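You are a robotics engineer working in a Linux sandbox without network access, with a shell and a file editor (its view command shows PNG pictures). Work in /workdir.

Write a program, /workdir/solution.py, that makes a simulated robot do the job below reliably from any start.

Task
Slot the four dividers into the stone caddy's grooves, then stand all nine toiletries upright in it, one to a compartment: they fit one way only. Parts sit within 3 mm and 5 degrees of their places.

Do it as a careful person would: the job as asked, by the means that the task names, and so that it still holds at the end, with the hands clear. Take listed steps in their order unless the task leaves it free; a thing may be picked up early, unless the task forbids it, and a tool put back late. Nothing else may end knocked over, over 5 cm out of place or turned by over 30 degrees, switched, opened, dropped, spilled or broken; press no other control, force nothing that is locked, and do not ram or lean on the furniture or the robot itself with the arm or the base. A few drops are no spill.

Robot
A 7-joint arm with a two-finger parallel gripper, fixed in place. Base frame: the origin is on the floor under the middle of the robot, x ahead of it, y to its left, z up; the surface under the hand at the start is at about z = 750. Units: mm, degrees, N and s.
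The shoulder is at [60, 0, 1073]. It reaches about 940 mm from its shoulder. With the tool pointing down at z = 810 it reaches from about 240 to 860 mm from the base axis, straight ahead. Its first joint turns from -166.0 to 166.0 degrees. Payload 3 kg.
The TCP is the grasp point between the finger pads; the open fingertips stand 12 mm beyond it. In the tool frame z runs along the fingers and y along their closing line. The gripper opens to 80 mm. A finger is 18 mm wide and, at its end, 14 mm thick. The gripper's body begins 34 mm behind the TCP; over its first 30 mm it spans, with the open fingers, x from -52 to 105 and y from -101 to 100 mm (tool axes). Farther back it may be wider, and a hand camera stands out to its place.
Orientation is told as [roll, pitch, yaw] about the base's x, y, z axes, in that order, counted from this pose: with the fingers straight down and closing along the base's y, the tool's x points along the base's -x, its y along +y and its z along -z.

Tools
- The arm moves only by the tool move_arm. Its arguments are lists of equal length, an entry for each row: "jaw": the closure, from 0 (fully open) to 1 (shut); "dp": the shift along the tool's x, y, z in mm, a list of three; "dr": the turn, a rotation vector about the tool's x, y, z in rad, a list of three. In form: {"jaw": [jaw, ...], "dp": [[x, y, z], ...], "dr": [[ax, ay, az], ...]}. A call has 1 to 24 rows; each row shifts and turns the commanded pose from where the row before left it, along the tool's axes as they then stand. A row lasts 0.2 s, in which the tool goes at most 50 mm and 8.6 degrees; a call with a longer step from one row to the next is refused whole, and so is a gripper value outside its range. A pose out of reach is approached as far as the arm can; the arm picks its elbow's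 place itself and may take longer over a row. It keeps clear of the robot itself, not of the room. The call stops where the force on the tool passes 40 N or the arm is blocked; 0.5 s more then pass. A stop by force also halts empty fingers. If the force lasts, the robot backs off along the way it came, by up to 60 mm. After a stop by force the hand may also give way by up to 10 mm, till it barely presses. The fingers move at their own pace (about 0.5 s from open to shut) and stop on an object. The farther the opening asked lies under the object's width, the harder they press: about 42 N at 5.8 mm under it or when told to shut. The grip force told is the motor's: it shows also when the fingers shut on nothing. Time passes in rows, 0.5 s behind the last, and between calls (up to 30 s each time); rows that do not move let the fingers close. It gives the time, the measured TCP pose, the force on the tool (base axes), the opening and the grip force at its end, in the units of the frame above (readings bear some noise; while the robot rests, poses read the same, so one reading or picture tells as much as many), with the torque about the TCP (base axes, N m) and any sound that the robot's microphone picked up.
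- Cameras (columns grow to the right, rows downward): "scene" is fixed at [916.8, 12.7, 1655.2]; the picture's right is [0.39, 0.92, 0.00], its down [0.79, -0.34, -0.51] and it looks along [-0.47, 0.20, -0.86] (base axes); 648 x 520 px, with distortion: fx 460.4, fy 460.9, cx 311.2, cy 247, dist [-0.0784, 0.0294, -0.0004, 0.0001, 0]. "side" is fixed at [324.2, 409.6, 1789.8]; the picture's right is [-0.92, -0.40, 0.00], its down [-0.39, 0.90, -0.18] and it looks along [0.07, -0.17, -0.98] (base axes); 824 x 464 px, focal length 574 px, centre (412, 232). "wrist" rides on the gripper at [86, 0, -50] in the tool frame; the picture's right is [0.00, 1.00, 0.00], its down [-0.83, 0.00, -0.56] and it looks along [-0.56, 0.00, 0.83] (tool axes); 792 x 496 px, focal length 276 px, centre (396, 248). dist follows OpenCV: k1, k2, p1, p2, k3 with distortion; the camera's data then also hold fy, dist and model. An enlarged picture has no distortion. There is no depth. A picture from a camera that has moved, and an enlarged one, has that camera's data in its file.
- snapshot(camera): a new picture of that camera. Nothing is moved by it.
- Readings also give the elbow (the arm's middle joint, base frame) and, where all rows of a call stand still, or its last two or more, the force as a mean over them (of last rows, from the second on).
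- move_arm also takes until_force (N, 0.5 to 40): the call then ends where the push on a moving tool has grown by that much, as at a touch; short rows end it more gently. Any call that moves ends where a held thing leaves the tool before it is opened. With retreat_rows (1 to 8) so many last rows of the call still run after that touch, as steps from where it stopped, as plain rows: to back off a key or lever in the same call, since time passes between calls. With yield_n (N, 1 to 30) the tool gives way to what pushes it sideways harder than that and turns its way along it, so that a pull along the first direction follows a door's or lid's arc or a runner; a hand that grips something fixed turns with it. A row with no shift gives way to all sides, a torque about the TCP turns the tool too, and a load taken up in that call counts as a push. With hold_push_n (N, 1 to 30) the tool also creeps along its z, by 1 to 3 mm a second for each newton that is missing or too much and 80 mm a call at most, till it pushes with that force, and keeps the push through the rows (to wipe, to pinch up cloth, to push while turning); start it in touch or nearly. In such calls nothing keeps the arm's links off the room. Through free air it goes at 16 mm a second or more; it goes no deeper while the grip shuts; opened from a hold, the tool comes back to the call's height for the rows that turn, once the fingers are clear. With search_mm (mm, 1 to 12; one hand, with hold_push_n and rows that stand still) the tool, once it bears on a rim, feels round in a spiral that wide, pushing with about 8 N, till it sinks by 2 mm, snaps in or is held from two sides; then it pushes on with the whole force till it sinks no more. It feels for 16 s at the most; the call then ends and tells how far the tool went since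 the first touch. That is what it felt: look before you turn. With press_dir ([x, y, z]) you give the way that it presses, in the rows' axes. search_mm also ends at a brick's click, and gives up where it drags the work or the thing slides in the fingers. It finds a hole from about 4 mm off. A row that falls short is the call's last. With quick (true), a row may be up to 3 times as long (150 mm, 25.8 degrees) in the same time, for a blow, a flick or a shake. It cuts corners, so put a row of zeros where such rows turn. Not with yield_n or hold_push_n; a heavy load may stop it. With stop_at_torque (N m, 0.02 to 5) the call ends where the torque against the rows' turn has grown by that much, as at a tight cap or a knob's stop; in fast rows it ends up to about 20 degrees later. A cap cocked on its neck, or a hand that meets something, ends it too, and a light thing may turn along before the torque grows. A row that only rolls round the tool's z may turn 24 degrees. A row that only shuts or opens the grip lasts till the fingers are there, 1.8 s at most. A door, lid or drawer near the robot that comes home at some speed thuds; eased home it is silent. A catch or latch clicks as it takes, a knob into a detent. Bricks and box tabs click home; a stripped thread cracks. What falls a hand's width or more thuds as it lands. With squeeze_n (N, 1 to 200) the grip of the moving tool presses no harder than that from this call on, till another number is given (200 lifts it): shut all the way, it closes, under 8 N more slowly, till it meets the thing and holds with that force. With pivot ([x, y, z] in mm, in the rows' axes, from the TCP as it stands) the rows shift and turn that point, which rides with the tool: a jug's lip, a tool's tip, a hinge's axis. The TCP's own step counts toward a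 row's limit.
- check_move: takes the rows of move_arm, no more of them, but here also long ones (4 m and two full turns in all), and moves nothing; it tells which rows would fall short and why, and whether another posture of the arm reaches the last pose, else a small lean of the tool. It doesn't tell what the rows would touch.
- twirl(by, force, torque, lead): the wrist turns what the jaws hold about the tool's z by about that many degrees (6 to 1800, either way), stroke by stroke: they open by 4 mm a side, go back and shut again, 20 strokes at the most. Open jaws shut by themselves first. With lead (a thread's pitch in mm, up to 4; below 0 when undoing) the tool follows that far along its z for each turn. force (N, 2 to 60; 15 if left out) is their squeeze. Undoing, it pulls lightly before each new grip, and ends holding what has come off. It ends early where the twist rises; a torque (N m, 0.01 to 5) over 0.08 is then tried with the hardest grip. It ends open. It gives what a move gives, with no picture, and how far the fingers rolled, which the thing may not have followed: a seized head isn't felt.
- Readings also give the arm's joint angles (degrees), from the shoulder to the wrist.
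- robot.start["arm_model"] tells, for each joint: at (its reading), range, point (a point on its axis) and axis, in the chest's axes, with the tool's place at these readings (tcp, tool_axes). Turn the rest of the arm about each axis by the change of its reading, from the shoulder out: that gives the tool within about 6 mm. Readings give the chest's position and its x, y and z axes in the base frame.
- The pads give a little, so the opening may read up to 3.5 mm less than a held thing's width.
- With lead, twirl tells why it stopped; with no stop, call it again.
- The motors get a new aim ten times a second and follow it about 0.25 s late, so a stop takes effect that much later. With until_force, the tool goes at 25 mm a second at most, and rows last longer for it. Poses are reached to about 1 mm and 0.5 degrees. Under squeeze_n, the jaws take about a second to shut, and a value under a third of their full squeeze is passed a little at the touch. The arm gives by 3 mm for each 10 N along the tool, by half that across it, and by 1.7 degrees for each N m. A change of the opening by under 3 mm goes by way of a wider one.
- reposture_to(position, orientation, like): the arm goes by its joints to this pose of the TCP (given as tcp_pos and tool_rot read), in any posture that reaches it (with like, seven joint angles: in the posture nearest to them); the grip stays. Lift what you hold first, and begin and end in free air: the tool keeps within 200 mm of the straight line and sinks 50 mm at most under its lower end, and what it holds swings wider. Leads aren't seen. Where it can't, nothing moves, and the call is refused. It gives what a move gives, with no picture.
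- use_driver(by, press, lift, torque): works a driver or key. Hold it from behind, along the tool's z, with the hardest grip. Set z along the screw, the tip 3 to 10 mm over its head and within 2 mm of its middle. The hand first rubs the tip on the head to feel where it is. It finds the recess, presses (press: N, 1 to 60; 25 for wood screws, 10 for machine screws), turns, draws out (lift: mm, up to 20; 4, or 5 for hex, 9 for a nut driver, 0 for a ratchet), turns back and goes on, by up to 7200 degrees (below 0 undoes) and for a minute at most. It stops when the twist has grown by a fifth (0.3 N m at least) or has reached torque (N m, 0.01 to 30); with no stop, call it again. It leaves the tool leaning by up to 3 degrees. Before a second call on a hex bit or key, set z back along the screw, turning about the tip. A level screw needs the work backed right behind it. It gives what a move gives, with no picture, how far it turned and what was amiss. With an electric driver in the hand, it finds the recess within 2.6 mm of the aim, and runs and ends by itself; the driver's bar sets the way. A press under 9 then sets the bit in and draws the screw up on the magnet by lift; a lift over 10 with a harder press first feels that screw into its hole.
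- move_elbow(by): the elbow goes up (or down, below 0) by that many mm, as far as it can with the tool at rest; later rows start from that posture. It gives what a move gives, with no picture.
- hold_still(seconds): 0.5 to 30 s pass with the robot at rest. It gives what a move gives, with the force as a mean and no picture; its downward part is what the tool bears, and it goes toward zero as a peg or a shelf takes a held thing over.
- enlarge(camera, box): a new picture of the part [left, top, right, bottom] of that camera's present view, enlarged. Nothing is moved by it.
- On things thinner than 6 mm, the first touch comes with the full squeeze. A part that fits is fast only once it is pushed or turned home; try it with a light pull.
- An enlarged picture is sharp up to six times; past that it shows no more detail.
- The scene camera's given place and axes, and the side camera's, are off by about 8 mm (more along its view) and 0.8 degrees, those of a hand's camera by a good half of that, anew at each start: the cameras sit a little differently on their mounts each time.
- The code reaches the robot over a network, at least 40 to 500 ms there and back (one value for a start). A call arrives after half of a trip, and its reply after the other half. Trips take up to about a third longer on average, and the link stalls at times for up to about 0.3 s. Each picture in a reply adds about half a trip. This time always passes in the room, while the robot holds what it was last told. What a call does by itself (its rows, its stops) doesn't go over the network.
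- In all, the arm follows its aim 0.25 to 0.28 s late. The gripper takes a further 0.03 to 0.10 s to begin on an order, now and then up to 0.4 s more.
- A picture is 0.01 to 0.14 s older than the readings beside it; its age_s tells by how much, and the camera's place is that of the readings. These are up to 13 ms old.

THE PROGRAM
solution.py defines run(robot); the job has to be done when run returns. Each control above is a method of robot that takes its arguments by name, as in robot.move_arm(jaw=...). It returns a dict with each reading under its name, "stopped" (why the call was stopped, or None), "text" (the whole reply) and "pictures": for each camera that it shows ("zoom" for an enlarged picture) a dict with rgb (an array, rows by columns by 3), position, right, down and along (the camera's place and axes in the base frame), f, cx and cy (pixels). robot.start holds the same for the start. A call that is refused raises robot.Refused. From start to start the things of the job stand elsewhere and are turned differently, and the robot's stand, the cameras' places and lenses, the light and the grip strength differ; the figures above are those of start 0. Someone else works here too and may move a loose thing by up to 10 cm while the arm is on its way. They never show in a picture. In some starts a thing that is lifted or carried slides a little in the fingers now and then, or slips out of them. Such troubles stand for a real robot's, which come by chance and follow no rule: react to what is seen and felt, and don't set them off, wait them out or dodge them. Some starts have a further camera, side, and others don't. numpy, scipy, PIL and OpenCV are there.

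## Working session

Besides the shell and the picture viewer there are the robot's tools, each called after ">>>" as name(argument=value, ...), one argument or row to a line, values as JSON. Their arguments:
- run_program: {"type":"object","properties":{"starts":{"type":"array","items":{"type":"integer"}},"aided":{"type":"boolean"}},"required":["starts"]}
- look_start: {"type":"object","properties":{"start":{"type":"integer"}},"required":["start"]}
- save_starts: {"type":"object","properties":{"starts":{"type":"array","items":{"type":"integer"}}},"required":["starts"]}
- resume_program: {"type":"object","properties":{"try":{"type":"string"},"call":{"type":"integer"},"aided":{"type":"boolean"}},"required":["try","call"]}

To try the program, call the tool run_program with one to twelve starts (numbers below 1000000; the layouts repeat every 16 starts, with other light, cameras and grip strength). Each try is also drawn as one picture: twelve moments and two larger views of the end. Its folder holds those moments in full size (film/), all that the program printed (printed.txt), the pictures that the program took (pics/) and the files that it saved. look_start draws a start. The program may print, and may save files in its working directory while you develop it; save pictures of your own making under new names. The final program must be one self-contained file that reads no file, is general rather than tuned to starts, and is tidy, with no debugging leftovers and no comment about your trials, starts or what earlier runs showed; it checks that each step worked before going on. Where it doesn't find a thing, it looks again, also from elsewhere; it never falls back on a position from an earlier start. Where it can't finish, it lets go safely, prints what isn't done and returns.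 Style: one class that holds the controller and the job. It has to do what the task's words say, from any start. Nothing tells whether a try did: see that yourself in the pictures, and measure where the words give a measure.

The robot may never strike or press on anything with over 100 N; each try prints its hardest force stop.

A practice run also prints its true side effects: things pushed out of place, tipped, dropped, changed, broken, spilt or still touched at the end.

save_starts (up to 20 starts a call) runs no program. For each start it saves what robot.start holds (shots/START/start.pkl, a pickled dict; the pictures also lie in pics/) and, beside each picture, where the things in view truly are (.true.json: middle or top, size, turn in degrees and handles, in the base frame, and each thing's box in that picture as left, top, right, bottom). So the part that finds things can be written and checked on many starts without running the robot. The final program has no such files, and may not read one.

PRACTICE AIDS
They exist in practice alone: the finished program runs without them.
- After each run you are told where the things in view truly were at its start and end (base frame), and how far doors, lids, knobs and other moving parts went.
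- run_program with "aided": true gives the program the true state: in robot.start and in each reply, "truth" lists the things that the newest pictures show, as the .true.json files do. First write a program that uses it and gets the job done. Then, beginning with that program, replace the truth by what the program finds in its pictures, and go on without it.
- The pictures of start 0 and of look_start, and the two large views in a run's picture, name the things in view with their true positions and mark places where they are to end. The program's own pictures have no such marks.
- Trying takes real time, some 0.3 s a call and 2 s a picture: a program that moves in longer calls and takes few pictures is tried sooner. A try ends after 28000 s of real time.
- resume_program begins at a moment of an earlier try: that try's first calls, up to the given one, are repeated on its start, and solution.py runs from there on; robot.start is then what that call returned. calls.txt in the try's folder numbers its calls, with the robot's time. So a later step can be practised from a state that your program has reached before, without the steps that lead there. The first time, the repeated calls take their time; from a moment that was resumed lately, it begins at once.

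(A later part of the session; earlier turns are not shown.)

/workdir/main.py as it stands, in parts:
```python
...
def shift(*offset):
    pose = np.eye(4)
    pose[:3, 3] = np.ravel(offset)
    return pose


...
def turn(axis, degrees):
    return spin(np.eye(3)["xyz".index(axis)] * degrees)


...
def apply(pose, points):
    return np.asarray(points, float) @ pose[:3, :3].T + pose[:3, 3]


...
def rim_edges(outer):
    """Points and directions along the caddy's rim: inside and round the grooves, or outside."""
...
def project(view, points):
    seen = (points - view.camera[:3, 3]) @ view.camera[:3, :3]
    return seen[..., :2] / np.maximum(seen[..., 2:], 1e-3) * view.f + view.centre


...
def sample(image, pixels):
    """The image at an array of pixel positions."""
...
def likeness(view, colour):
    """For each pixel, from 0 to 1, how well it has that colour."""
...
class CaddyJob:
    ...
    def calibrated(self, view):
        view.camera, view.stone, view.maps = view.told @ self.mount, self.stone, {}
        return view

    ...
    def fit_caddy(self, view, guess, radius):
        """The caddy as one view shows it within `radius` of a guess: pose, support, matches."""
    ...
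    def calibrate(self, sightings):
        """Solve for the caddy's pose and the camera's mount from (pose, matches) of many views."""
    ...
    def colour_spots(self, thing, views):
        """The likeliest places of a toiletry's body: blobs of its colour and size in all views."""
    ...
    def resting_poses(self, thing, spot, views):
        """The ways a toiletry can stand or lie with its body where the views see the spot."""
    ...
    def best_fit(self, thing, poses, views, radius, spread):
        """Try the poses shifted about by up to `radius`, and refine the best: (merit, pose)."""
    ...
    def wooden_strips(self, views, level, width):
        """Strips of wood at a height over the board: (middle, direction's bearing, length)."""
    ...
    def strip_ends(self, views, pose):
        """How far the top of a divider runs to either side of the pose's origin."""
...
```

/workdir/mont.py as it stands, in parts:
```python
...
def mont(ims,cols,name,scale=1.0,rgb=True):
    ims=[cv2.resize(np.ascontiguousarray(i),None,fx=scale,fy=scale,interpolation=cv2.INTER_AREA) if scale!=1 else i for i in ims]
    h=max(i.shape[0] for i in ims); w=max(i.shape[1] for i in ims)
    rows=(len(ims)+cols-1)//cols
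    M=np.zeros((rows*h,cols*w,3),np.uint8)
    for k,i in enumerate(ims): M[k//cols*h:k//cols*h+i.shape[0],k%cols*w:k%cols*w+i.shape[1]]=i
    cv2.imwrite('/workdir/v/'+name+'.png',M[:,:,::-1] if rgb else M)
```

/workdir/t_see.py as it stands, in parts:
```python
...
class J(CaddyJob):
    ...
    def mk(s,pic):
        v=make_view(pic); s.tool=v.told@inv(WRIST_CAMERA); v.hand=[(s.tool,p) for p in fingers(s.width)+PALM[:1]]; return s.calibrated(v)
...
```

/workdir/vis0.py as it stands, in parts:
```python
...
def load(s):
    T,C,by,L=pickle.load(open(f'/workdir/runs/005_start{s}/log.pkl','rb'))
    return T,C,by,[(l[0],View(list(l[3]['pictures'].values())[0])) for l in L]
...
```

```bash
cd /workdir && cat src/b_vision.py
```

```text
# ---------------------------------------------------------------- pictures

def make_view(picture):
    """A picture with its camera; `told` is the camera's pose as the robot gives it."""
    told = shift(picture["position"])
    axes = np.array([picture["right"], picture["down"], picture["along"]], float).T
    told[:3, :3] = Rotation.from_matrix(axes).as_matrix()
    rgb = cv2.GaussianBlur(np.asarray(picture["rgb"], np.float32), (0, 0), 0.8)
    return Record(rgb=rgb, told=told, camera=told, f=float(picture["f"]),
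                  centre=np.array([picture["cx"], picture["cy"]], float) - 0.5,
                  size=np.array(rgb.shape[1::-1]), stone=np.ones(3), hand=[], maps={})


def project(view, points):
    seen = (points - view.camera[:3, 3]) @ view.camera[:3, :3]
    return seen[..., :2] / np.maximum(seen[..., 2:], 1e-3) * view.f + view.centre


def in_frame(view, pixels, border=2):
    return ((pixels > border) & (pixels < view.size - 1 - border)).all(-1)


def sample(image, pixels):
    """The image at an array of pixel positions."""
    grid = np.clip(pixels, -1e4, 1e4).astype(np.float32).reshape(-1, 2)
    count = len(grid)
    grid = np.resize(grid, (count // 512 + 1, 512, 2))
    values = cv2.remap(image, grid, None, cv2.INTER_LINEAR, borderMode=cv2.BORDER_REPLICATE)
    return values.reshape(-1, *image.shape[2:])[:count].reshape(pixels.shape[:-1] + image.shape[2:])


def pixels_per_mm(view, point):
    return view.f / max((point - view.camera[:3, 3]) @ view.camera[:3, 2], 30.0)


def balanced(view):
    """The picture in units of the stone's colour."""
    if "balanced" not in view.maps:
        view.maps["balanced"] = (view.rgb / view.stone).astype(np.float32)
    return view.maps["balanced"]


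def likeness(view, colour):
    """For each pixel, from 0 to 1, how well it has that colour."""
    if colour not in view.maps:
        hue, saturation, value = cv2.split(cv2.cvtColor(balanced(view), cv2.COLOR_RGB2HSV))
        aim, tolerance, least, most = COLOURS[colour]
        strength = (ramp(value, 0.3, 0.5) if colour == "white"
                    else ramp(saturation * value, 0.03, 0.07))
        view.maps[colour] = (
            ramp(np.abs((hue - aim + 180) % 360 - 180), tolerance, 0.6 * tolerance) * strength
            * ramp(saturation, least - 0.05, least + 0.05)
            * ramp(saturation, most + 0.05, most - 0.05)).astype(np.float32)
    return view.maps[colour]


def contrast(a, b):
    """From 0 to 1, how plainly two balanced colours differ."""
    return ramp(norm(a - b, axis=-1) / (norm(a + b, axis=-1) / 2 + 0.3), 0.03, 0.18)


def unobstructed(view):
    """1 where the picture isn't covered by the fingers."""
    if "open" not in view.maps:
        free = np.ones(view.rgb.shape[:2], np.float32)
        for pose, part in view.hand:
            corners = np.round(project(view, apply(pose, part.core))).astype(np.int32)
            cv2.fillConvexPoly(free, cv2.convexHull(corners), 0.0)
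        free[[0, -1]] = free[:, [0, -1]] = 0
        view.maps["open"] = cv2.erode(free, np.ones((3, 3), np.uint8))
    return view.maps["open"]


def outline(view, part, pose, spacing):
    """Points about `spacing` mm apart on a solid's silhouette, and their outward normals."""
    core, eye = apply(pose, part.core), view.camera[:3, 3]
    if ((core - eye) @ view.camera[:3, 2]).min() < 5:
        return np.empty((0, 3)), np.empty((0, 3))
    starts = core[cv2.convexHull(project(view, core).astype(np.float32), returnPoints=False)[:, 0]]
    sides = np.roll(starts, -1, 0) - starts
    normals = np.cross(sides, starts - eye)
    lengths = norm(normals, axis=1) / norm(starts + sides / 2 - eye, axis=1) + 1e-9
    ends = np.cumsum(lengths)
    along = np.arange(spacing / 2, ends[-1], spacing)
    side = np.searchsorted(ends, along)
    points = starts[side] + sides[side] * (1 - (ends[side] - along) / lengths[side])[:, None]
    normals = unit(normals[side])
    normals *= np.sign(np.sum(normals * (points - core.mean(0)), 1))[:, None]
    return points + part.edge * normals, normals


def visible_outlines(view, thing, pose, spacing, screens):
    """For each part of a thing: the part, and the points and normals of its outline in sight."""
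    for part in thing.parts:
        points, normals = outline(view, part, pose, spacing)
        own = [(pose, other) for other in thing.parts if other is not part]
        eye = view.camera[:3, 3]
        hidden = screened(eye, points, own, 0.0) | screened(eye, points, screens, 0.7)
        yield part, points[~hidden], normals[~hidden]


def outline_marks(view, part, points, normals):
    """For outline points: has the inside the part's colour, unlike the outside; are they seen."""
    step = min(2.2, part.half.min() * 0.9) * normals
    inner, outer = project(view, points - step), project(view, points + step)
    marks = sample(likeness(view, part.colour), inner)
    marks *= contrast(sample(balanced(view), inner), sample(balanced(view), outer))
    if part.colour != "white":
        marks *= 1 - 0.6 * sample(likeness(view, part.colour), outer)
    seen = sample(unobstructed(view), inner) * sample(unobstructed(view), outer)
    return marks * seen, seen


def match_edges(view, points, normals, reach, colour=None):
    """Find the picture's edge within `reach` pixels across each point of a model's edge."""
    pixels = project(view, points)
    across = unit((normals @ view.camera[:3, :3])[:, :2])
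    along = across[:, ::-1] * (1, -1)
    steps = np.arange(-reach - 2, reach + 3)
    comb = (pixels[:, None, None] + steps[:, None, None] * across[:, None, None]
            + np.array([-1.5, 0, 1.5])[:, None] * along[:, None, None])
    profile = sample(view.rgb, comb).mean(2)
    slope = norm(profile[:, 2:] - profile[:, :-2], axis=2)
    merit = np.minimum(slope, 10 + 0.3 * slope) * np.exp(-0.5 * (steps[1:-1] / reach) ** 2)
    if colour:
        inner = sample(likeness(view, colour), comb[:, 1:-1, 1] - 2.5 * across[:, None])
        outer = sample(likeness(view, colour), comb[:, 1:-1, 1] + 2.5 * across[:, None])
        merit *= (0.3 + inner) * (1.3 - outer * (0.5 if colour == "white" else 1.0))
    peak = (slope[:, 1:-1] >= slope[:, :-2]) & (slope[:, 1:-1] >= slope[:, 2:])
    row, best = np.arange(len(points)), (merit[:, 1:-1] * peak).argmax(1) + 1
    before, top, after = slope[row, best - 1], slope[row, best], slope[row, best + 1]
    offset = steps[best + 1] + 0.5 * (before - after) / np.minimum(before - 2 * top + after, -1e-6)
    found = peak[row, best - 1] & (top > 3) & in_frame(view, pixels)
    return Record(view=view, points=points[found], across=across[found],
                  pixels=(pixels + offset[:, None] * across)[found],
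                  sought=int(in_frame(view, pixels).sum()))


def misses(match, points):
    """By how many pixels the points miss their matched edges, and the gradient of that."""
    view = match.view
    seen = apply(inv(view.camera), points)
    lean = np.sum(match.across * seen[:, :2], 1) / seen[:, 2]
    gradient = np.c_[match.across, -lean] * (view.f / seen[:, 2:])
    miss = np.sum((project(view, points) - match.pixels) * match.across, 1)
    return miss, gradient @ view.camera[:3, :3].T


def robust_step(miss, slopes, scale, drift, prior):
    """A Gauss-Newton step that heeds no outliers and is drawn back toward zero drift."""
    weighted = slopes.T * (0.3 / (1 + (miss / scale) ** 2) ** 2)
    return -np.linalg.solve(weighted @ slopes + prior, weighted @ miss + prior @ drift)


def fit_pose(matcher, pose, pivot, axes, spread, reaches):
    """Fit a pose to edges.  `spread` tells how far it may shift along and turn about `axes`.

    `matcher(pose, reach)` gives the matched edges.  Returns the pose, the share of the edges in
    sight that support it, and the matches.
    """
    basis = np.kron(np.eye(2), axes)
    prior = basis @ np.diag(np.asarray(spread, float) ** -2) @ basis.T
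    anchor, drift, fitted = apply(inv(pose), pivot), np.zeros(6), pose
    for reach in reaches:
        matches, start = matcher(fitted, reach), inv(fitted)
        if not sum(len(match.points) for match in matches):
            return fitted, 0.0, matches
        for _ in range(3):
            centre, rows = apply(fitted, anchor), []
            for match in matches:
                points = apply(fitted @ start, match.points)
                miss, gradient = misses(match, points)
                scale = max(0.6, 0.45 * reach * pixels_per_mm(match.view, centre))
                rows.append(np.c_[miss, np.full(len(miss), scale), gradient,
                                  np.radians(np.cross(points - centre, gradient))])
            rows = np.vstack(rows)
            drift += robust_step(rows[:, 0], rows[:, 2:], rows[:, 1], drift, prior)
            fitted = shift(pivot + drift[:3]) @ spin(drift[3:]) @ shift(-pivot) @ pose
    support = np.sum(np.abs(rows[:, 0]) < 1.2) / max(sum(match.sought for match in matches), 1)
    return fitted, support, matches


def board_guesses(views):
    """Likely poses of the caddy: a light block on a dark oblong with light table round it."""
    step, count = 8.0, 260
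    cells = lattice((np.arange(count) - 60) * step, (np.arange(count) - 120) * step, [TABLE_Z + 15])
    local = lattice(np.arange(-55, 56) * step, np.arange(-55, 56) * step, [0])
    yaws = np.arange(0, 360, 4)
    scores = np.zeros((len(yaws), count, count), np.float32)
    for view in views:
        pixels = project(view, cells)
        seen = sample(unobstructed(view), pixels).reshape(count, count)
        light = sample(np.log(view.rgb.mean(2) + 5), pixels).reshape(count, count) * seen
        for index, yaw in enumerate(yaws):
            spots = apply(turn("z", -yaw), local)[:, :2]
            beyond = (np.abs(spots - BOARD_MIDDLE) - BOARD_HALF).max(1)
            on_caddy = (np.abs(spots) - OUTER_HALF).max(1)
            table = (beyond > 5) & (beyond < 60) & (spots[:, 1] > BOARD_MIDDLE[1] - BOARD_HALF[1])
            means = []
            for region in (on_caddy < 0, table, (beyond < -5) & (on_caddy > 5)):
                kernel = (region / region.sum()).reshape(111, 111).astype(np.float32)
                share = cv2.filter2D(seen, -1, kernel)
                mean = cv2.filter2D(light, -1, kernel) / np.maximum(share, 0.01)
                means.append(np.where(share > 0.6, mean, np.nan))
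            scores[index] += np.nan_to_num(np.minimum(means[0], means[1]) - means[2])
    guesses = []
    for _ in range(3):
        index, i, j = np.unravel_index(scores.argmax(), scores.shape)
        x, y, _ = cells[i * count + j]
        guesses.append(shift(x, y, TABLE_Z + BOARD_THICKNESS) @ turn("z", yaws[index]))
        scores[:, max(i - 10, 0):i + 11, max(j - 10, 0):j + 11] = -9
    return guesses
```

```bash
cd /workdir && cat src/c_see.py && cat t_see.py && cat build.sh
```

```text
class CaddyJob:
    """The robot's controller, its picture of the table, and the job."""

    def __init__(self, robot):
        self.robot = robot
        self.take_reply(robot.start)
        self.tool = self.tool_as_read()
        self.jaw = 0.0
        self.shoulder = (np.array(robot.start["chest position"], float)
                         + robot.start["arm_model"]["point"][0])
        self.mount = np.eye(4)          # the wrist camera's true pose, from its told pose
        self.stone = np.ones(3)         # the colour of the caddy's rim in that camera
        self.caddy = None
        self.dividers, self.toiletries = make_dividers(), make_toiletries()
        self.things = self.dividers + self.toiletries
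        self.held = None                # the thing in the fingers
        self.hold = None                # its pose in the tool's frame

    # ------------------------------------------------------------ looking

    def picture(self, points=None):
        """A picture from the wrist, enlarged round the points if any are given."""
        if points is None:
            view = make_view(self.robot.snapshot(camera="wrist")["pictures"]["wrist"])
        else:
            wide = make_view(self.robot.start["pictures"]["wrist"])
            wide.camera = self.tool @ WRIST_CAMERA @ self.mount
            pixels = project(wide, points)
            middle = np.clip((pixels.min(0) + pixels.max(0)) / 2, 50, wide.size - 50)
            half = wide.size * np.clip(((np.ptp(pixels, axis=0) + 40) / wide.size).max(), 0.2, 1) / 2
            corner = np.clip(middle - half, 0, wide.size - 2 * half)
            box = [int(value) for value in (*corner, *(corner + 2 * half))]
            view = make_view(self.robot.enlarge(camera="wrist", box=box)["pictures"]["zoom"])
        self.tool = view.told @ inv(WRIST_CAMERA)
        view.hand = [(self.tool, part) for part in fingers(self.width) + PALM[:1]]
        return self.calibrated(view)

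    def calibrated(self, view):
        view.camera, view.stone, view.maps = view.told @ self.mount, self.stone, {}
        return view

    def look_from(self, eye, target, heading, points=None):
        """Picture the target from the eye's place, or as near to it as the arm gets."""
        yaw = bearing(target - self.shoulder) + heading
        ahead = apply(turn("z", -yaw), target - eye)
        tilt = np.clip(25 - np.degrees(np.arctan2(ahead[0], -ahead[2])), -25, 22)
        tool = placed(turn("z", yaw) @ turn("y", tilt) @ DOWN, WRIST_CAMERA[:3, 3], eye)
        self.travel(self.within_reach(tool, EASY_SPAN - 10))
        return self.picture(points)

    def overview(self, forward=-160.0, height=400.0, sweep=(0, -230, 230)):
        """Pictures that cover the board and the table round it."""
        self.set_opening(FULL_OPENING)
        views = []
        for x in sweep:
            eye = apply(self.caddy, (x, forward, height))
            target = apply(self.caddy, (x, forward + 70, 0))
            heading = bearing(self.caddy[:3, 1]) - bearing(target - self.shoulder)
            views.append(self.look_from(eye, target, (heading + 180) % 360 - 180))
        return views

    def fit_caddy(self, view, guess, radius):
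        """The caddy as one view shows it within `radius` of a guess: pose, support, matches."""
        rims = [rim_edges(outer) for outer in (False, True)]
        grey = cv2.GaussianBlur(np.log(view.rgb.mean(2) + 10), (0, 0),
                                0.7 * pixels_per_mm(view, guess[:3, 3]))
        slope = np.hypot(*np.gradient(grey))
        slope = np.minimum(slope, np.percentile(slope, 97))
        slope = cv2.GaussianBlur(slope, (0, 0), pixels_per_mm(view, guess[:3, 3]))
        points = np.vstack([rim[0] for rim in rims])[::4]
        grid = np.arange(-radius, radius + 1, 2.0)
        offsets, best = lattice(grid, grid, [0]), (-1, None)
        for yaw in np.linspace(-radius / 5, radius / 5, 7):
            for rise in (-8, 0, 8):
                pose = guess @ shift(0, 0, rise) @ turn("z", yaw)
                fit = sample(slope, project(view, apply(pose, points) + offsets[:, None])).mean(1)
                if fit.max() > best[0]:
                    best = fit.max(), shift(offsets[fit.argmax()]) @ pose

        def matcher(pose, reach):
            matches = []
            for points, directions in rims if reach > 1 else rims[:1]:
                points, eye = apply(pose, points), view.camera[:3, 3]
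                normals = unit(np.cross(directions @ pose[:3, :3].T, points - eye))
                clear = ~screened(eye, points, view.hand, 3.0)
                pixels = max(2, round(reach * pixels_per_mm(view, pose[:3, 3])))
                matches.append(match_edges(view, points[clear], normals[clear], pixels))
            return matches

        return fit_pose(matcher, best[1], apply(best[1], (0, 0, RIM)), np.eye(3),
                        (9, 9, 9, 1, 1, 5), (4, 3, 2, 1, 0.6))

    def calibrate(self, sightings):
        """Solve for the caddy's pose and the camera's mount from (pose, matches) of many views."""
        guess, drift = self.caddy, np.zeros(10)
        prior = np.diag(np.array([6, 6, 8, 0.6, 0.6, 0.6, 50, 50, 50, 10.0]) ** -2)
        for scale in (50, 20, 5, 2, 1, 0.7, 0.7, 0.7):
            rows = []
            for pose, match in sightings:
                camera = self.calibrated(match.view).camera
                points = apply(self.caddy @ inv(pose), match.points)
                miss, gradient = misses(match, points)
                swing = np.radians(np.cross(points - camera[:3, 3], gradient))
                twist = np.radians(np.cross(points - self.caddy[:3, 3], gradient))
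                rows.append(np.c_[miss, -gradient @ camera[:3, :3], -swing @ camera[:3, :3],
                                  gradient, twist[:, 2]])
            rows = np.vstack(rows)
            drift += robust_step(rows[:, 0], rows[:, 1:], scale, drift, prior)
            self.mount = shift(drift[:3]) @ spin(drift[3:6])
            self.caddy = shift(drift[6:9]) @ guess @ turn("z", drift[9])
        return np.median(np.abs(rows[:, 0]))

    def find_caddy(self):
        """Locate the caddy, and calibrate the wrist camera on it.  Returns overview pictures."""
        views = [make_view(picture) for picture in self.robot.start["pictures"].values()]
        for attempt in range(6):
            self.mount, self.caddy = np.eye(4), board_guesses(views)[attempt % 3]
            views.append(self.overview(sweep=(0,))[0])
            if self.study_caddy(views[-1]):
                return self.calibrated(views[-1])
        return None

    def study_caddy(self, wide):
        pose, support, matches = max(
            (self.fit_caddy(wide, self.caddy @ turn("z", yaw), 40) for yaw in (0, 180)),
            key=lambda fit: fit[1])
        if support < 0.6:
            return False
        self.caddy = (shift(*pose[:2, 3], TABLE_Z + BOARD_THICKNESS)
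                      @ turn("z", bearing(pose[:3, 0])))
        sightings = [(pose, matches[0])]
        rim = apply(self.caddy, rim_edges(True)[0])
        target = apply(self.caddy, (0, 0, RIM))
        facing = bearing(target - self.shoulder)
        for heading, back, height in ((-80, 130, 190), (-75, 10, 250), (0, 150, 170),
                                      (0, 20, 240), (80, 130, 190), (85, 10, 250)):
            eye = target + apply(turn("z", facing + heading), (-back, 0, height))
            view = self.look_from(eye, target, heading, rim)
            pose, support, matches = self.fit_caddy(view, self.caddy, 20)
            if support > 0.55:
                sightings.append((pose, matches[0]))
        if len(sightings) < 5 or self.calibrate(sightings) > 0.6:
            return False
        band = apply(self.caddy, rim_edges(True)[0] * (0.96, 0.96, 1))
        self.stone = np.median(sample(wide.rgb, project(self.calibrated(wide), band)), 0)
        return True

    def ground(self, points):
        """The height of the table, the board or the caddy's floor under each point."""
        local = apply(inv(self.caddy), points)[..., :2]
        on_board = (np.abs(local - BOARD_MIDDLE) < BOARD_HALF).all(-1)
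        in_caddy = (np.abs(local) < OUTER_HALF).all(-1)
        return self.caddy[2, 3] + np.where(in_caddy, FLOOR, np.where(on_board, 0, -BOARD_THICKNESS))

    def screens(self, view, thing):
        """What may hide a thing in a view, as (pose, solid)."""
        return (view.hand + [(self.caddy, wall) for wall in CADDY_WALLS]
                + [(other.pose, part) for other in self.things
                   if other is not thing and other.pose is not None for part in other.parts])

    def fit_thing(self, thing, pose, views, spread, reaches, frame=None):
        """Fit a thing's outline; `spread` is in the base's axes, or about the given frame."""
        screens = [self.screens(view, thing) for view in views]

        def matcher(pose, reach):
            matches = []
            for view, around in zip(views, screens):
                scale = pixels_per_mm(view, pose[:3, 3])
                for part, points, normals in visible_outlines(view, thing, pose,
                                                              max(1.0, 3 / scale), around):
                    if len(points):
                        matches.append(match_edges(view, points, normals,
                                                   max(2, round(reach * scale)), part.colour))
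            return matches

        if frame is None:
            frame = shift(apply(pose, thing.parts[0].mid))
        return fit_pose(matcher, pose, frame[:3, 3], frame[:3, :3], spread, reaches)[:2]

    def agreement(self, thing, poses, views, offsets=np.zeros((1, 3)), careful=True):
        """How well the views show the thing, from 0 to 1, for each pose (rows) and offset.

        Also returns the length of outline in sight.  If `careful`, other things may hide it.
        """
        total, count = np.zeros((2, len(poses), len(offsets)))
        for view in views:
            around = self.screens(view, thing) if careful else []
            for row, pose in enumerate(poses):
                for part, points, normals in visible_outlines(view, thing, pose, 5.0, around):
                    if len(points):
                        marks, seen = outline_marks(view, part, points + offsets[:, None], normals)
                        weight = 1.0 if part is thing.parts[0] else 0.6
                        total[row] += weight * marks.sum(1)
                        count[row] += weight * seen.sum(1)
        return total / (count + 3), 5.0 * count

    def colour_spots(self, thing, views):
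        """The likeliest places of a toiletry's body: blobs of its colour and size in all views."""
        cells = apply(self.caddy, lattice(*[np.arange(*span, 6.0) for span in SEARCH_AREA.T],
                                          np.arange(0, 80, 10.0)))
        body = thing.parts[0]
        total, count = np.zeros((2, len(cells)))
        for view in views:
            blob = likeness(view, body.colour)
            if body.colour == "white":
                blob = blob * ramp(balanced(view).min(2), 0.8, 1.4).astype(np.float32)
            size = body.half.prod() ** (1 / 3) * pixels_per_mm(view, self.caddy[:3, 3])
            blob = cv2.GaussianBlur(blob, (0, 0), 0.5 * size) - cv2.GaussianBlur(blob, (0, 0), 2 * size)
            pixels = project(view, cells)
            seen = sample(unobstructed(view), pixels)
            total += seen * np.sqrt(np.maximum(sample(blob, pixels), 0))
            count += seen
        merit = total / np.maximum(count + 0.5, 2)
        for _ in range(5):
            if merit.max() < 0.15:
                return
            spot = cells[merit.argmax()]
            yield spot
            merit[norm(cells[:, :2] - spot[:2], axis=1) < 35] = 0

    def resting_poses(self, thing, spot, views):
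        """The ways a toiletry can stand or lie with its body where the views see the spot."""
        body = thing.parts[0]
        turns = [turn("z", yaw) for yaw in range(0, 180, 180 if thing.round else 10)]
        turns += [turn("z", yaw) @ turn("x", 90) @ turn("z", roll)
                  for roll in ((0,) if thing.round else (0, 90))
                  for yaw in range(0, 360 if len(thing.parts) > 1 else 180, 10)]
        sight = unit(np.mean([unit(view.camera[:3, 3] - spot) for view in views], 0))
        poses = []
        for pose in turns:
            middle, above = spot, np.abs(pose[2, :3]) @ body.half
            for _ in range(2):
                middle = spot + sight * (self.ground(middle) + above - spot[2]) / sight[2]
            poses.append(placed(pose, body.mid, middle))
        return poses

    def best_fit(self, thing, poses, views, radius, spread):
        """Try the poses shifted about by up to `radius`, and refine the best: (merit, pose)."""
        grid = np.arange(-radius, radius + 1, 3.0)
        offsets = lattice(grid, grid, [0])
        marks = self.agreement(thing, poses, views, offsets, careful=False)[0]
        fits = []
        for row in np.argsort(-marks.max(1))[:3]:
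            pose = shift(offsets[marks[row].argmax()]) @ poses[row]
            pose, support = self.fit_thing(thing, pose, views, spread, (5, 4, 3, 2, 1))
            fits.append((self.agreement(thing, [pose], views)[0].item() * support, pose))
        return max(fits, key=lambda fit: fit[0])

    def find_toiletry(self, thing, views):
        best = (0.0, None)
        for spot in self.colour_spots(thing, views):
            fit = self.best_fit(thing, self.resting_poses(thing, spot, views), views, 12,
                                (8, 8, 4, 4, 4, 15))
            best = max(best, fit, key=lambda fit: fit[0])
            if best[0] > 0.6:
                break
        if best[0] > 0.35:
            thing.pose = best[1]
            thing.way_known = len(thing.parts) > 1 or abs(thing.pose[2, 2]) > 0.8
        return best[0]

    def wooden_strips(self, views, level, width):
        """Strips of wood at a height over the board: (middle, direction's bearing, length)."""
        step = 2.0
        axes = [np.arange(*span, step) for span in SEARCH_AREA.T]
        cells = apply(self.caddy, lattice(*axes, [level]))
        total, count = np.zeros((2, len(cells)), np.float32)
        for view in views:
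            pixels = project(view, cells)
            seen = sample(unobstructed(view), pixels)
            total += seen * sample(likeness(view, "wood"), pixels)
            count += seen
        wood = ((total / np.maximum(count, 1.5)) ** 2).reshape(len(axes[0]), -1)
        local = lattice(np.arange(-45, 46) * step, np.arange(-45, 46) * step, [0])
        merit, way = np.zeros((2, *wood.shape), np.float32)
        for yaw in np.arange(0, 180, 2.0):
            along, across = np.abs(apply(turn("z", -yaw), local)[:, :2].T)
            inside = (along < 68) & (across < width / 2)
            beside = (along < 68) & (np.abs(across - width / 2 - 10) < 2)
            kernel = (inside / inside.sum() - beside / beside.sum()).reshape(91, 91)
            response = cv2.filter2D(wood, -1, kernel.astype(np.float32))
            way[response > merit] = yaw
            merit = np.maximum(merit, response)
        merit, way = merit.ravel(), way.ravel() + bearing(self.caddy[:3, 0])
        for _ in range(10):
            best = merit.argmax()
            if merit[best] < 0.25:
                return
            strip = shift(cells[best]) @ turn("z", way[best])
            yield strip
            merit[(np.abs(apply(inv(strip), cells)[:, :2]) < (90, width / 2 + 9)).all(1)] = 0

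    def find_dividers(self, views):
        """Find the dividers whose poses aren't known."""
        for strip in self.wooden_strips(views, DIVIDER_HEIGHT - 1, DIVIDER_THICKNESS):
            missing = {thing.name: thing for thing in self.dividers if thing.pose is None}
            if not missing:
                return
            if any(gaps(thing.parts, apply(inv(thing.pose), strip[None, :3, 3]))[0] < 8
                   for thing in self.dividers if thing.pose is not None):
                continue
            pose = strip @ shift(0, 0, 1 - DIVIDER_HEIGHT)
            ends = self.strip_ends(views, pose)
            for thing in missing.values():
                if abs(ends[1] - ends[0] - 2 * thing.parts[0].half[0]) < 7:
                    merit, fitted = self.best_fit(thing, [pose @ shift(sum(ends) / 2, 0, 0)],
                                                  views, 3, (4, 4, 1, 1, 1, 3))
                    if merit > 0.35:
                        thing.pose, thing.way_known = fitted, False

    def strip_ends(self, views, pose):
        """How far the top of a divider runs to either side of the pose's origin."""
        along = np.arange(-130, 131.0)
        points = apply(pose, lattice(along, (-2, 0, 2), [DIVIDER_HEIGHT - 1]))
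        total, count = np.zeros((2, len(along)))
        for view in views:
            pixels = project(view, points).reshape(-1, 3, 2)
            seen = sample(unobstructed(view), pixels[:, 1])
            total += seen * sample(likeness(view, "wood"), pixels).max(1)
            count += seen
        gain = np.cumsum(total / np.maximum(count, 1) - 0.75)
        return along[gain[:90].argmin()] + 0.5, along[170 + gain[170:].argmax()] + 0.5
import pickle,time,sys,numpy as np,cv2,mont
from main import *
np.set_printoptions(precision=2,suppress=True,linewidth=170)
class J(CaddyJob):
    def __init__(s):
        s.mount=np.eye(4); s.stone=np.ones(3); s.dividers,s.toiletries=make_dividers(),make_toiletries(); s.things=s.dividers+s.toiletries; s.width=80
    def mk(s,pic):
        v=make_view(pic); s.tool=v.told@inv(WRIST_CAMERA); v.hand=[(s.tool,p) for p in fingers(s.width)+PALM[:1]]; return s.calibrated(v)
if __name__=='__main__':
  for s in (0,6,9):
    T,C,by,L=pickle.load(open(f'runs/005_start{s}/log.pkl','rb')); j=J()
    V=[(l[0],j.mk(list(l[3]['pictures'].values())[0])) for l in L[:8]]
    j.caddy=shift(C+[12,-15,0])@turn('z',by+3); t=time.time(); S=[]
    for tag,v in V:
        pose,sup,m=j.fit_caddy(v,j.caddy,40 if tag=='survey' else 24); print('%.2f'%sup,end=' '); S.append((pose,m[0]))
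    print('flip %.2f'%j.fit_caddy(V[0][1],j.caddy@turn('z',180),40)[1],j.calibrate(S),j.mount[:3,3],turn_of(j.mount),j.caddy[:3,3]-C,bearing(j.caddy[:3,0])-by,time.time()-t)
    band=apply(j.caddy,rim_edges(True)[0]*(0.96,0.96,1)); j.stone=np.median(sample(V[0][1].rgb,project(j.calibrated(V[0][1]),band)),0)
    W=[j.calibrated(v) for tag,v in V[:3]]; t=time.time()
    j.find_dividers(W); print('div',time.time()-t,[None if d.pose is None else np.r_[apply(inv(j.caddy),d.pose[:3,3]),bearing(d.pose[:3,0])-by].round(1).tolist() for d in j.dividers])
    for th in j.toiletries:
        t=time.time(); m=j.find_toiletry(th,W); tr=[x for x in T if x['name']==th.name][0]
        if th.pose is None: print(th.name,'LOST',m); continue
        print('  %-18s %.2f'%(th.name,m),apply(th.pose,(0,0,th.height/2))-tr['centre'],'tilt %.1f/%d yaw %.1f/%d  %.1fs'%(angle_between(th.pose[:3,2],UP),tr['tilt'],bearing(th.pose[:3,0])%180,tr['yaw']%180,time.time()-t))
  for s in range(16):
    st=pickle.load(open(f'shots/{s}/start.pkl','rb')); import json
    d=json.load(open(f'shots/{s}/pics/000_side.true.json'))['things'][0]; C=apply(shift(d['centre'])@turn('z',d['yaw']),(100,164,-15)); t=time.time()
    g=board_guesses([make_view(st['pictures'][c]) for c in ('scene','wrist')])[0]
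    print(s,(g[:2,3]-C[:2]).round(),round(bearing(g[:3,0])-d['yaw']),'%.1fs'%(time.time()-t),end=' | ')
#!/bin/bash
cd /workdir; cat src/[a-z]_*.py > main.py
if [ "$1" = final ]; then cp main.py solution.py; else cat main.py dev_tail.py > solution.py; fi
```

View /workdir/start0/pics/000_scene.png

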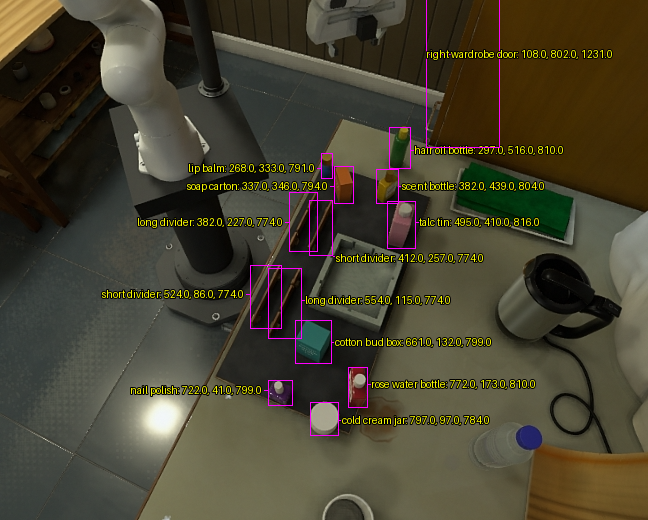

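```bash
cd /workdir && cat mont.py base.py && python3 -c "
import pickle,numpy as np,cv2,mont
ims=[]
for s in (0,6,9):
    T,C,by,L=pickle.load(open(f'runs/005_start{s}/log.pkl','rb'))
    ims+=[list(l[3]['pictures'].values())[0]['rgb'] for l in L[:3]]
mont.mont(ims,3,'survey',0.8)
print(T[0]); print(T[5]); print([t['name'] for t in T])
st=pickle.load(open('shots/0/start.pkl','rb')); print(st['arm_model']); print(st.keys())
"
```

```text
import cv2,numpy as np
def mont(ims,cols,name,scale=1.0,rgb=True):
    ims=[cv2.resize(np.ascontiguousarray(i),None,fx=scale,fy=scale,interpolation=cv2.INTER_AREA) if scale!=1 else i for i in ims]
    h=max(i.shape[0] for i in ims); w=max(i.shape[1] for i in ims)
    rows=(len(ims)+cols-1)//cols
    M=np.zeros((rows*h,cols*w,3),np.uint8)
    for k,i in enumerate(ims): M[k//cols*h:k//cols*h+i.shape[0],k%cols*w:k%cols*w+i.shape[1]]=i
    cv2.imwrite('/workdir/v/'+name+'.png',M[:,:,::-1] if rgb else M)
import numpy as np, cv2, pickle, time
from scipy.spatial.transform import Rotation as Rot
R0=np.diag([-1.,1,-1])
def rot_of(rpy): return Rot.from_euler('xyz',rpy,degrees=True).as_matrix()@R0
def rz(a): return Rot.from_euler('z',a,degrees=True).as_matrix()
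def ry(a): return Rot.from_euler('y',a,degrees=True).as_matrix()
def rx(a): return Rot.from_euler('x',a,degrees=True).as_matrix()
class B:
    def __init__(s,robot):
        s.r=robot; s.take(robot.start); s.jaw=0.; s.log=[]
    def take(s,o):
        s.o=o; s.p=np.array(o['tcp_pos'],float); s.R=rot_of(o['tool_rot']); return o
    def rows(s,p,R,step=45,ang=8):
        rv=Rot.from_matrix(s.R.T@R).as_rotvec()
        n=max(1,int(np.ceil(max(np.linalg.norm(p-s.p)/step,np.degrees(np.linalg.norm(rv))/ang))))
        dp=[];Rc=s.R
        for i in range(n):
            dp.append((Rc.T@(p-s.p)/n).tolist()); Rc=Rc@Rot.from_rotvec(rv/n).as_matrix()
        return dp,[(rv/n).tolist()]*n
    def go(s,p,R=None,step=45,ang=8,jaw=None,**k):
        p=np.array(p,float); R=s.R if R is None else R
        if jaw is not None: s.jaw=jaw
        dp,dr=s.rows(p,R,step,ang)
        for i in range(0,len(dp),24):
            o=s.take(s.r.move_arm(jaw=[s.jaw]*len(dp[i:i+24]),dp=dp[i:i+24],dr=dr[i:i+24],**k))
            if o['stopped']: break
        print('go',np.round(p,1),'err',np.round(s.p-p,2),np.round(np.degrees(Rot.from_matrix(s.R@R.T).as_rotvec()),2),'t',o['time'],'F',o['force'],'w',o['width'],o['stopped'],list(o.get('pictures',{})))
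        return o
    def snap(s,cam='wrist',tag=''):
        o=s.r.snapshot(camera=cam); s.log.append((tag,s.p.copy(),s.R.copy(),o)); return o
    def zoom(s,box,cam='wrist',tag=''):
        o=s.r.enlarge(camera=cam,box=box); s.log.append((tag,s.p.copy(),s.R.copy(),o)); return o
{'name': 'long divider', 'centre': [418.0, 262.0, 774.0], 'size': [155.0, 4.0, 30.0], 'yaw': -45.0, 'tilt': 0, 'foot_top_z': [759.0, 789.0]}
{'name': 'lip balm', 'centre': [349.0, 533.0, 763.0], 'size': [25.0, 25.0, 64.0], 'yaw': 39.0, 'tilt': 90, 'foot_top_z': [745.0, 780.0]}
['long divider', 'short divider', 'long divider', 'short divider', 'cold cream jar', 'lip balm', 'soap carton', 'cotton bud box', 'nail polish', 'scent bottle', 'rose water bottle', 'talc tin', 'hair oil bottle', 'black work board', 'stone caddy']
{'at': [72.5, -17.14, 0.05, 139.95, 0.01, 57.18, 72.51], 'range': [[-164.0, 164.0], [-99.0, 99.0], [-164.0, 164.0], [6.0, 174.0], [-164.0, 164.0], [-33.0, 179.0], [-209.0, 119.0]], 'point': [[60.0, 0.0, 0.0], [60.0, 0.0, 0.0], [32.0, -88.8, 302.0], [55.6, -13.6, 326.3], [165.9, 336.9, 187.5], [165.9, 336.9, 187.5], [192.3, 420.9, 80.5]], 'axis': [[0.0, 0.0, 1.0], [-0.9537, 0.3008, 0.0], [-0.0886, -0.281, 0.9556], [-0.9539, 0.3, -0.0002], [0.2523, 0.8017, -0.5419], [-0.9539, 0.3001, -0.0001], [0.0001, 0.0001, -1.0]], 'slides': [False, False, False, False, False, False, False], 'tcp': [192.4, 420.9, -19.5], 'tool_axes': [[-1.0, -0.0005, -0.0001], [-0.0005, 1.0, 0.0001], [0.0001, 0.0001, -1.0]]}
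dict_keys(['stopped', 'text', 'time', 'tcp_pos', 'tool_rot', 'force', 'ft_torque', 'width', 'grip_force', 'joint angles', 'elbow', 'chest position', 'chest axes', 'pictures', 'arm_model'])
```

View /workdir/v/survey.png

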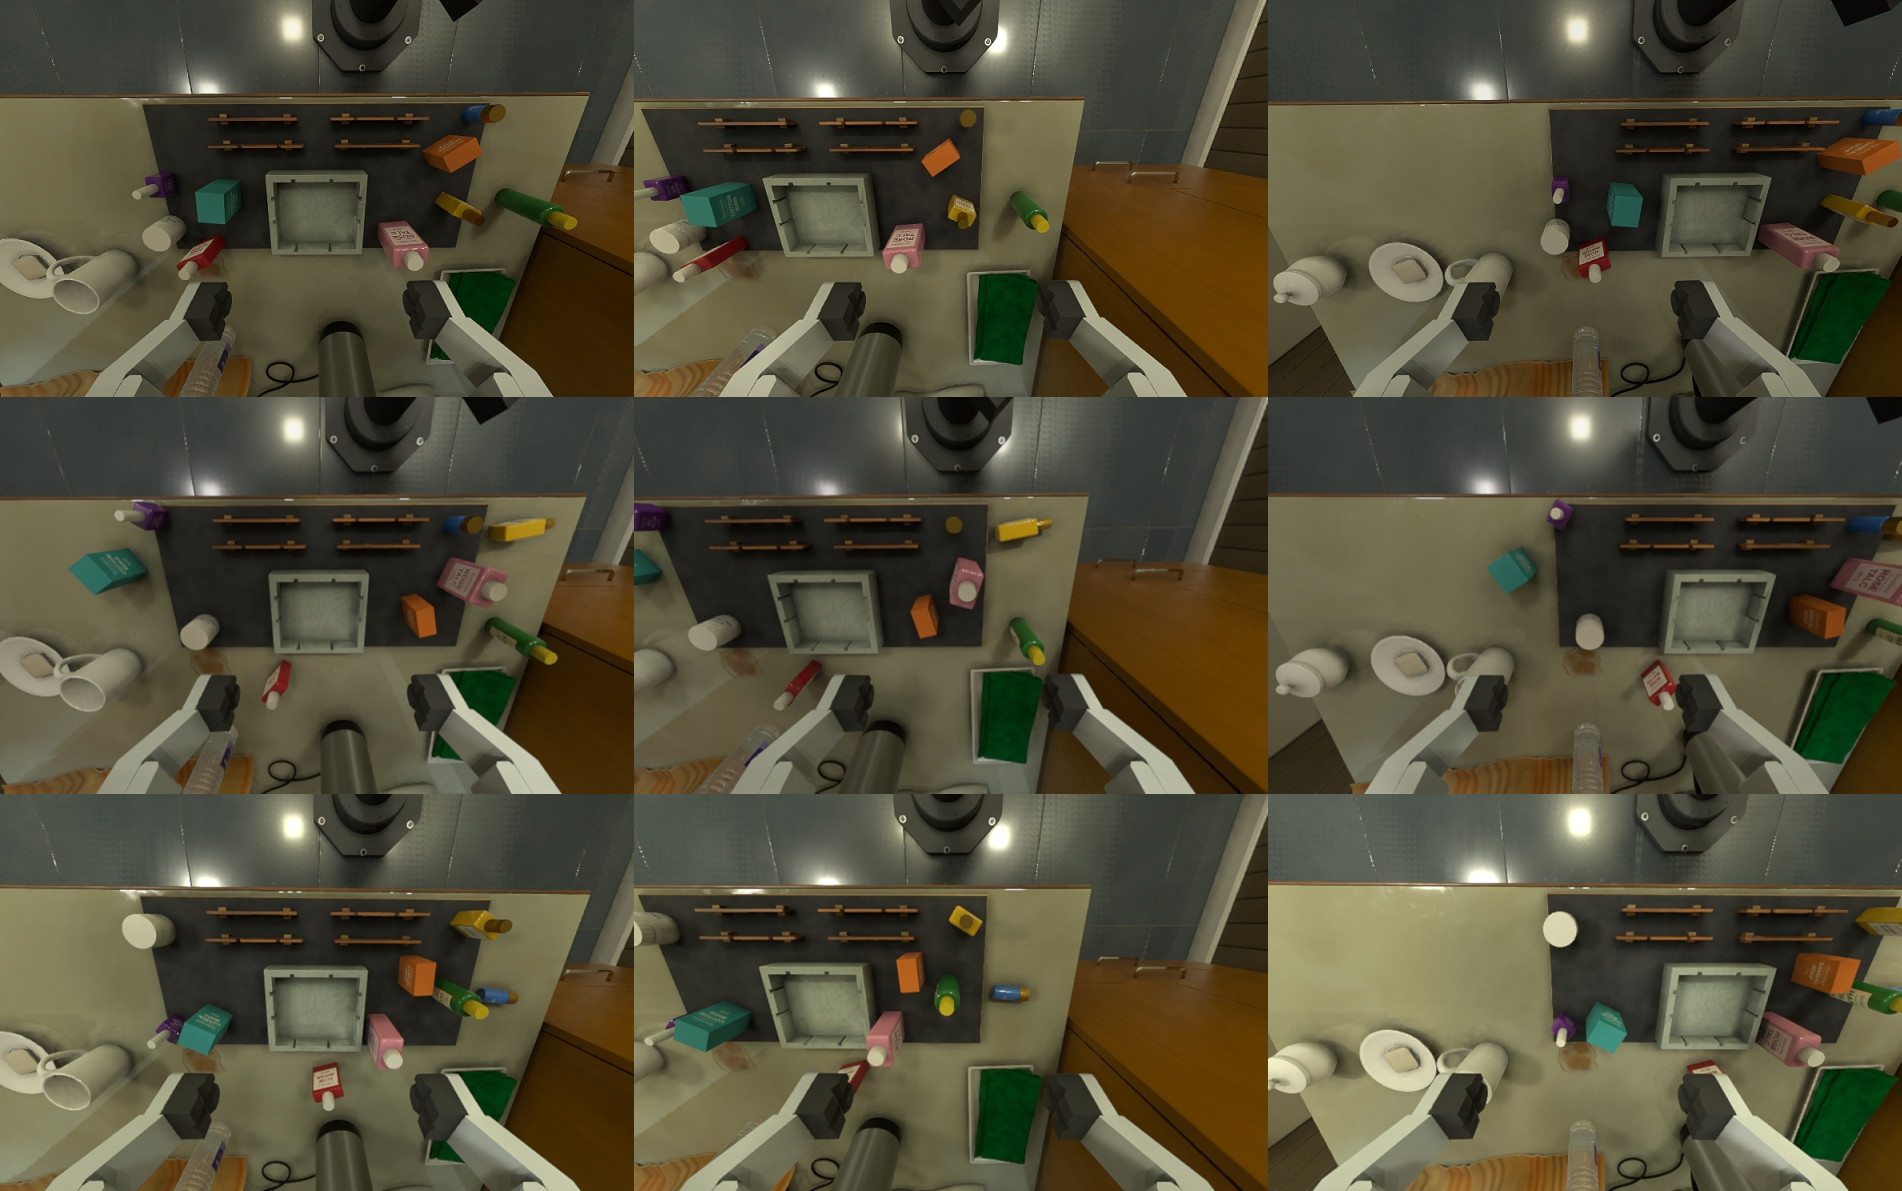

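```bash
cd /workdir && cat > t_dbg.py <<'EOF'
import pickle,time,sys,numpy as np,cv2,mont
from main import *
from t_see import J
np.set_printoptions(precision=2,suppress=True,linewidth=170)
def setup(s):
    T,C,by,L=pickle.load(open(f'runs/005_start{s}/log.pkl','rb')); j=J()
    V=[(l[0],j.mk(list(l[3]['pictures'].values())[0])) for l in L]
    j.caddy=shift(C+[12,-15,0])@turn('z',by+3); S=[]
    for tag,v in V[:8]:
        pose,sup,m=j.fit_caddy(v,j.caddy,40 if tag=='survey' else 24); S.append((pose,m[0]))
    j.calibrate(S)
    band=apply(j.caddy,rim_edges(True)[0]*(0.96,0.96,1)); j.stone=np.median(sample(V[0][1].rgb,project(j.calibrated(V[0][1]),band)),0)
    for tag,v in V: j.calibrated(v)
    return j,T,V,by
if __name__=='__main__':
  ims=[]
  for s in (0,6):
    j,T,V,by=setup(s); W=[v for _,v in V[:3]]
    th=j.toiletries[-1]; tr=[x for x in T if x['name']==th.name][0]
    print(apply(inv(j.caddy),tr['centre']))
    for sp in j.colour_spots(th,W):
        print(apply(inv(j.caddy),sp), j.best_fit(th,j.resting_poses(th,sp,W),W,12,(8,8,4,4,4,15))[0])
    ims+=[(np.dstack([likeness(v,'green'),likeness(v,'wood'),likeness(v,'white')*.5])*255).astype(np.uint8) for v in W]
    for st in j.wooden_strips(W,29,4):
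        print('strip',apply(inv(j.caddy),st[:3,3]),j.strip_ends(W,st@shift(0,0,-29)))
  mont.mont(ims,3,'dbg',0.7)
EOF
python3 t_dbg.py
```

```text
[-364.2   -20.08   51.57]
[-368.  -17.   10.] 0.27814005655903457
[-386.  175.   20.] 0.13081789500775395
[-356.  151.   40.] 0.11160066972109016
[-314.  133.   60.] 0.154405692335608
[-326.  187.    0.] 0.1237652911768422
strip [-110. -163.   29.] (np.float64(-68.5), np.float64(88.5))
strip [  94. -125.   29.] (np.float64(-71.5), np.float64(79.5))
strip [-100. -123.   29.] (np.float64(-129.5), np.float64(69.5))
strip [ -32. -197.   29.] (np.float64(-129.5), np.float64(105.5))
strip [-212. -197.   29.] (np.float64(-129.5), np.float64(130.5))
strip [  96. -161.   29.] (np.float64(-66.5), np.float64(46.5))
strip [-348. -199.   29.] (np.float64(-66.5), np.float64(130.5))
strip [  58. -197.   29.] (np.float64(-129.5), np.float64(130.5))
strip [ -18. -163.   29.] (np.float64(-129.5), np.float64(130.5))
strip [ -10. -123.   29.] (np.float64(-129.5), np.float64(130.5))
[-359.32   41.86   51.51]
[-392.  181.   10.] 0.10351921526875074
[-356.  163.   30.] 0.12493813628998415
[-308.  139.   60.] 0.1514218868384895
[-320.  175.   10.] 0.12163781334161455
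[-398.  217.    0.] 0.1407390797955526
strip [-100. -123.   29.] (np.float64(-70.5), np.float64(70.5))
strip [-108. -163.   29.] (np.float64(-69.5), np.float64(86.5))
strip [ 104. -123.   29.] (np.float64(-82.5), np.float64(72.5))
strip [  98. -165.   29.] (np.float64(-68.5), np.float64(69.5))
strip [-116. -199.   29.] (np.float64(-129.5), np.float64(130.5))
strip [-208. -199.   29.] (np.float64(-96.5), np.float64(130.5))
strip [ -26. -197.   29.] (np.float64(-129.5), np.float64(82.5))
strip [   6. -163.   29.] (np.float64(-129.5), np.float64(130.5))
strip [  10. -123.   29.] (np.float64(-129.5), np.float64(130.5))
strip [-300. -199.   29.] (np.float64(-115.5), np.float64(130.5))
```

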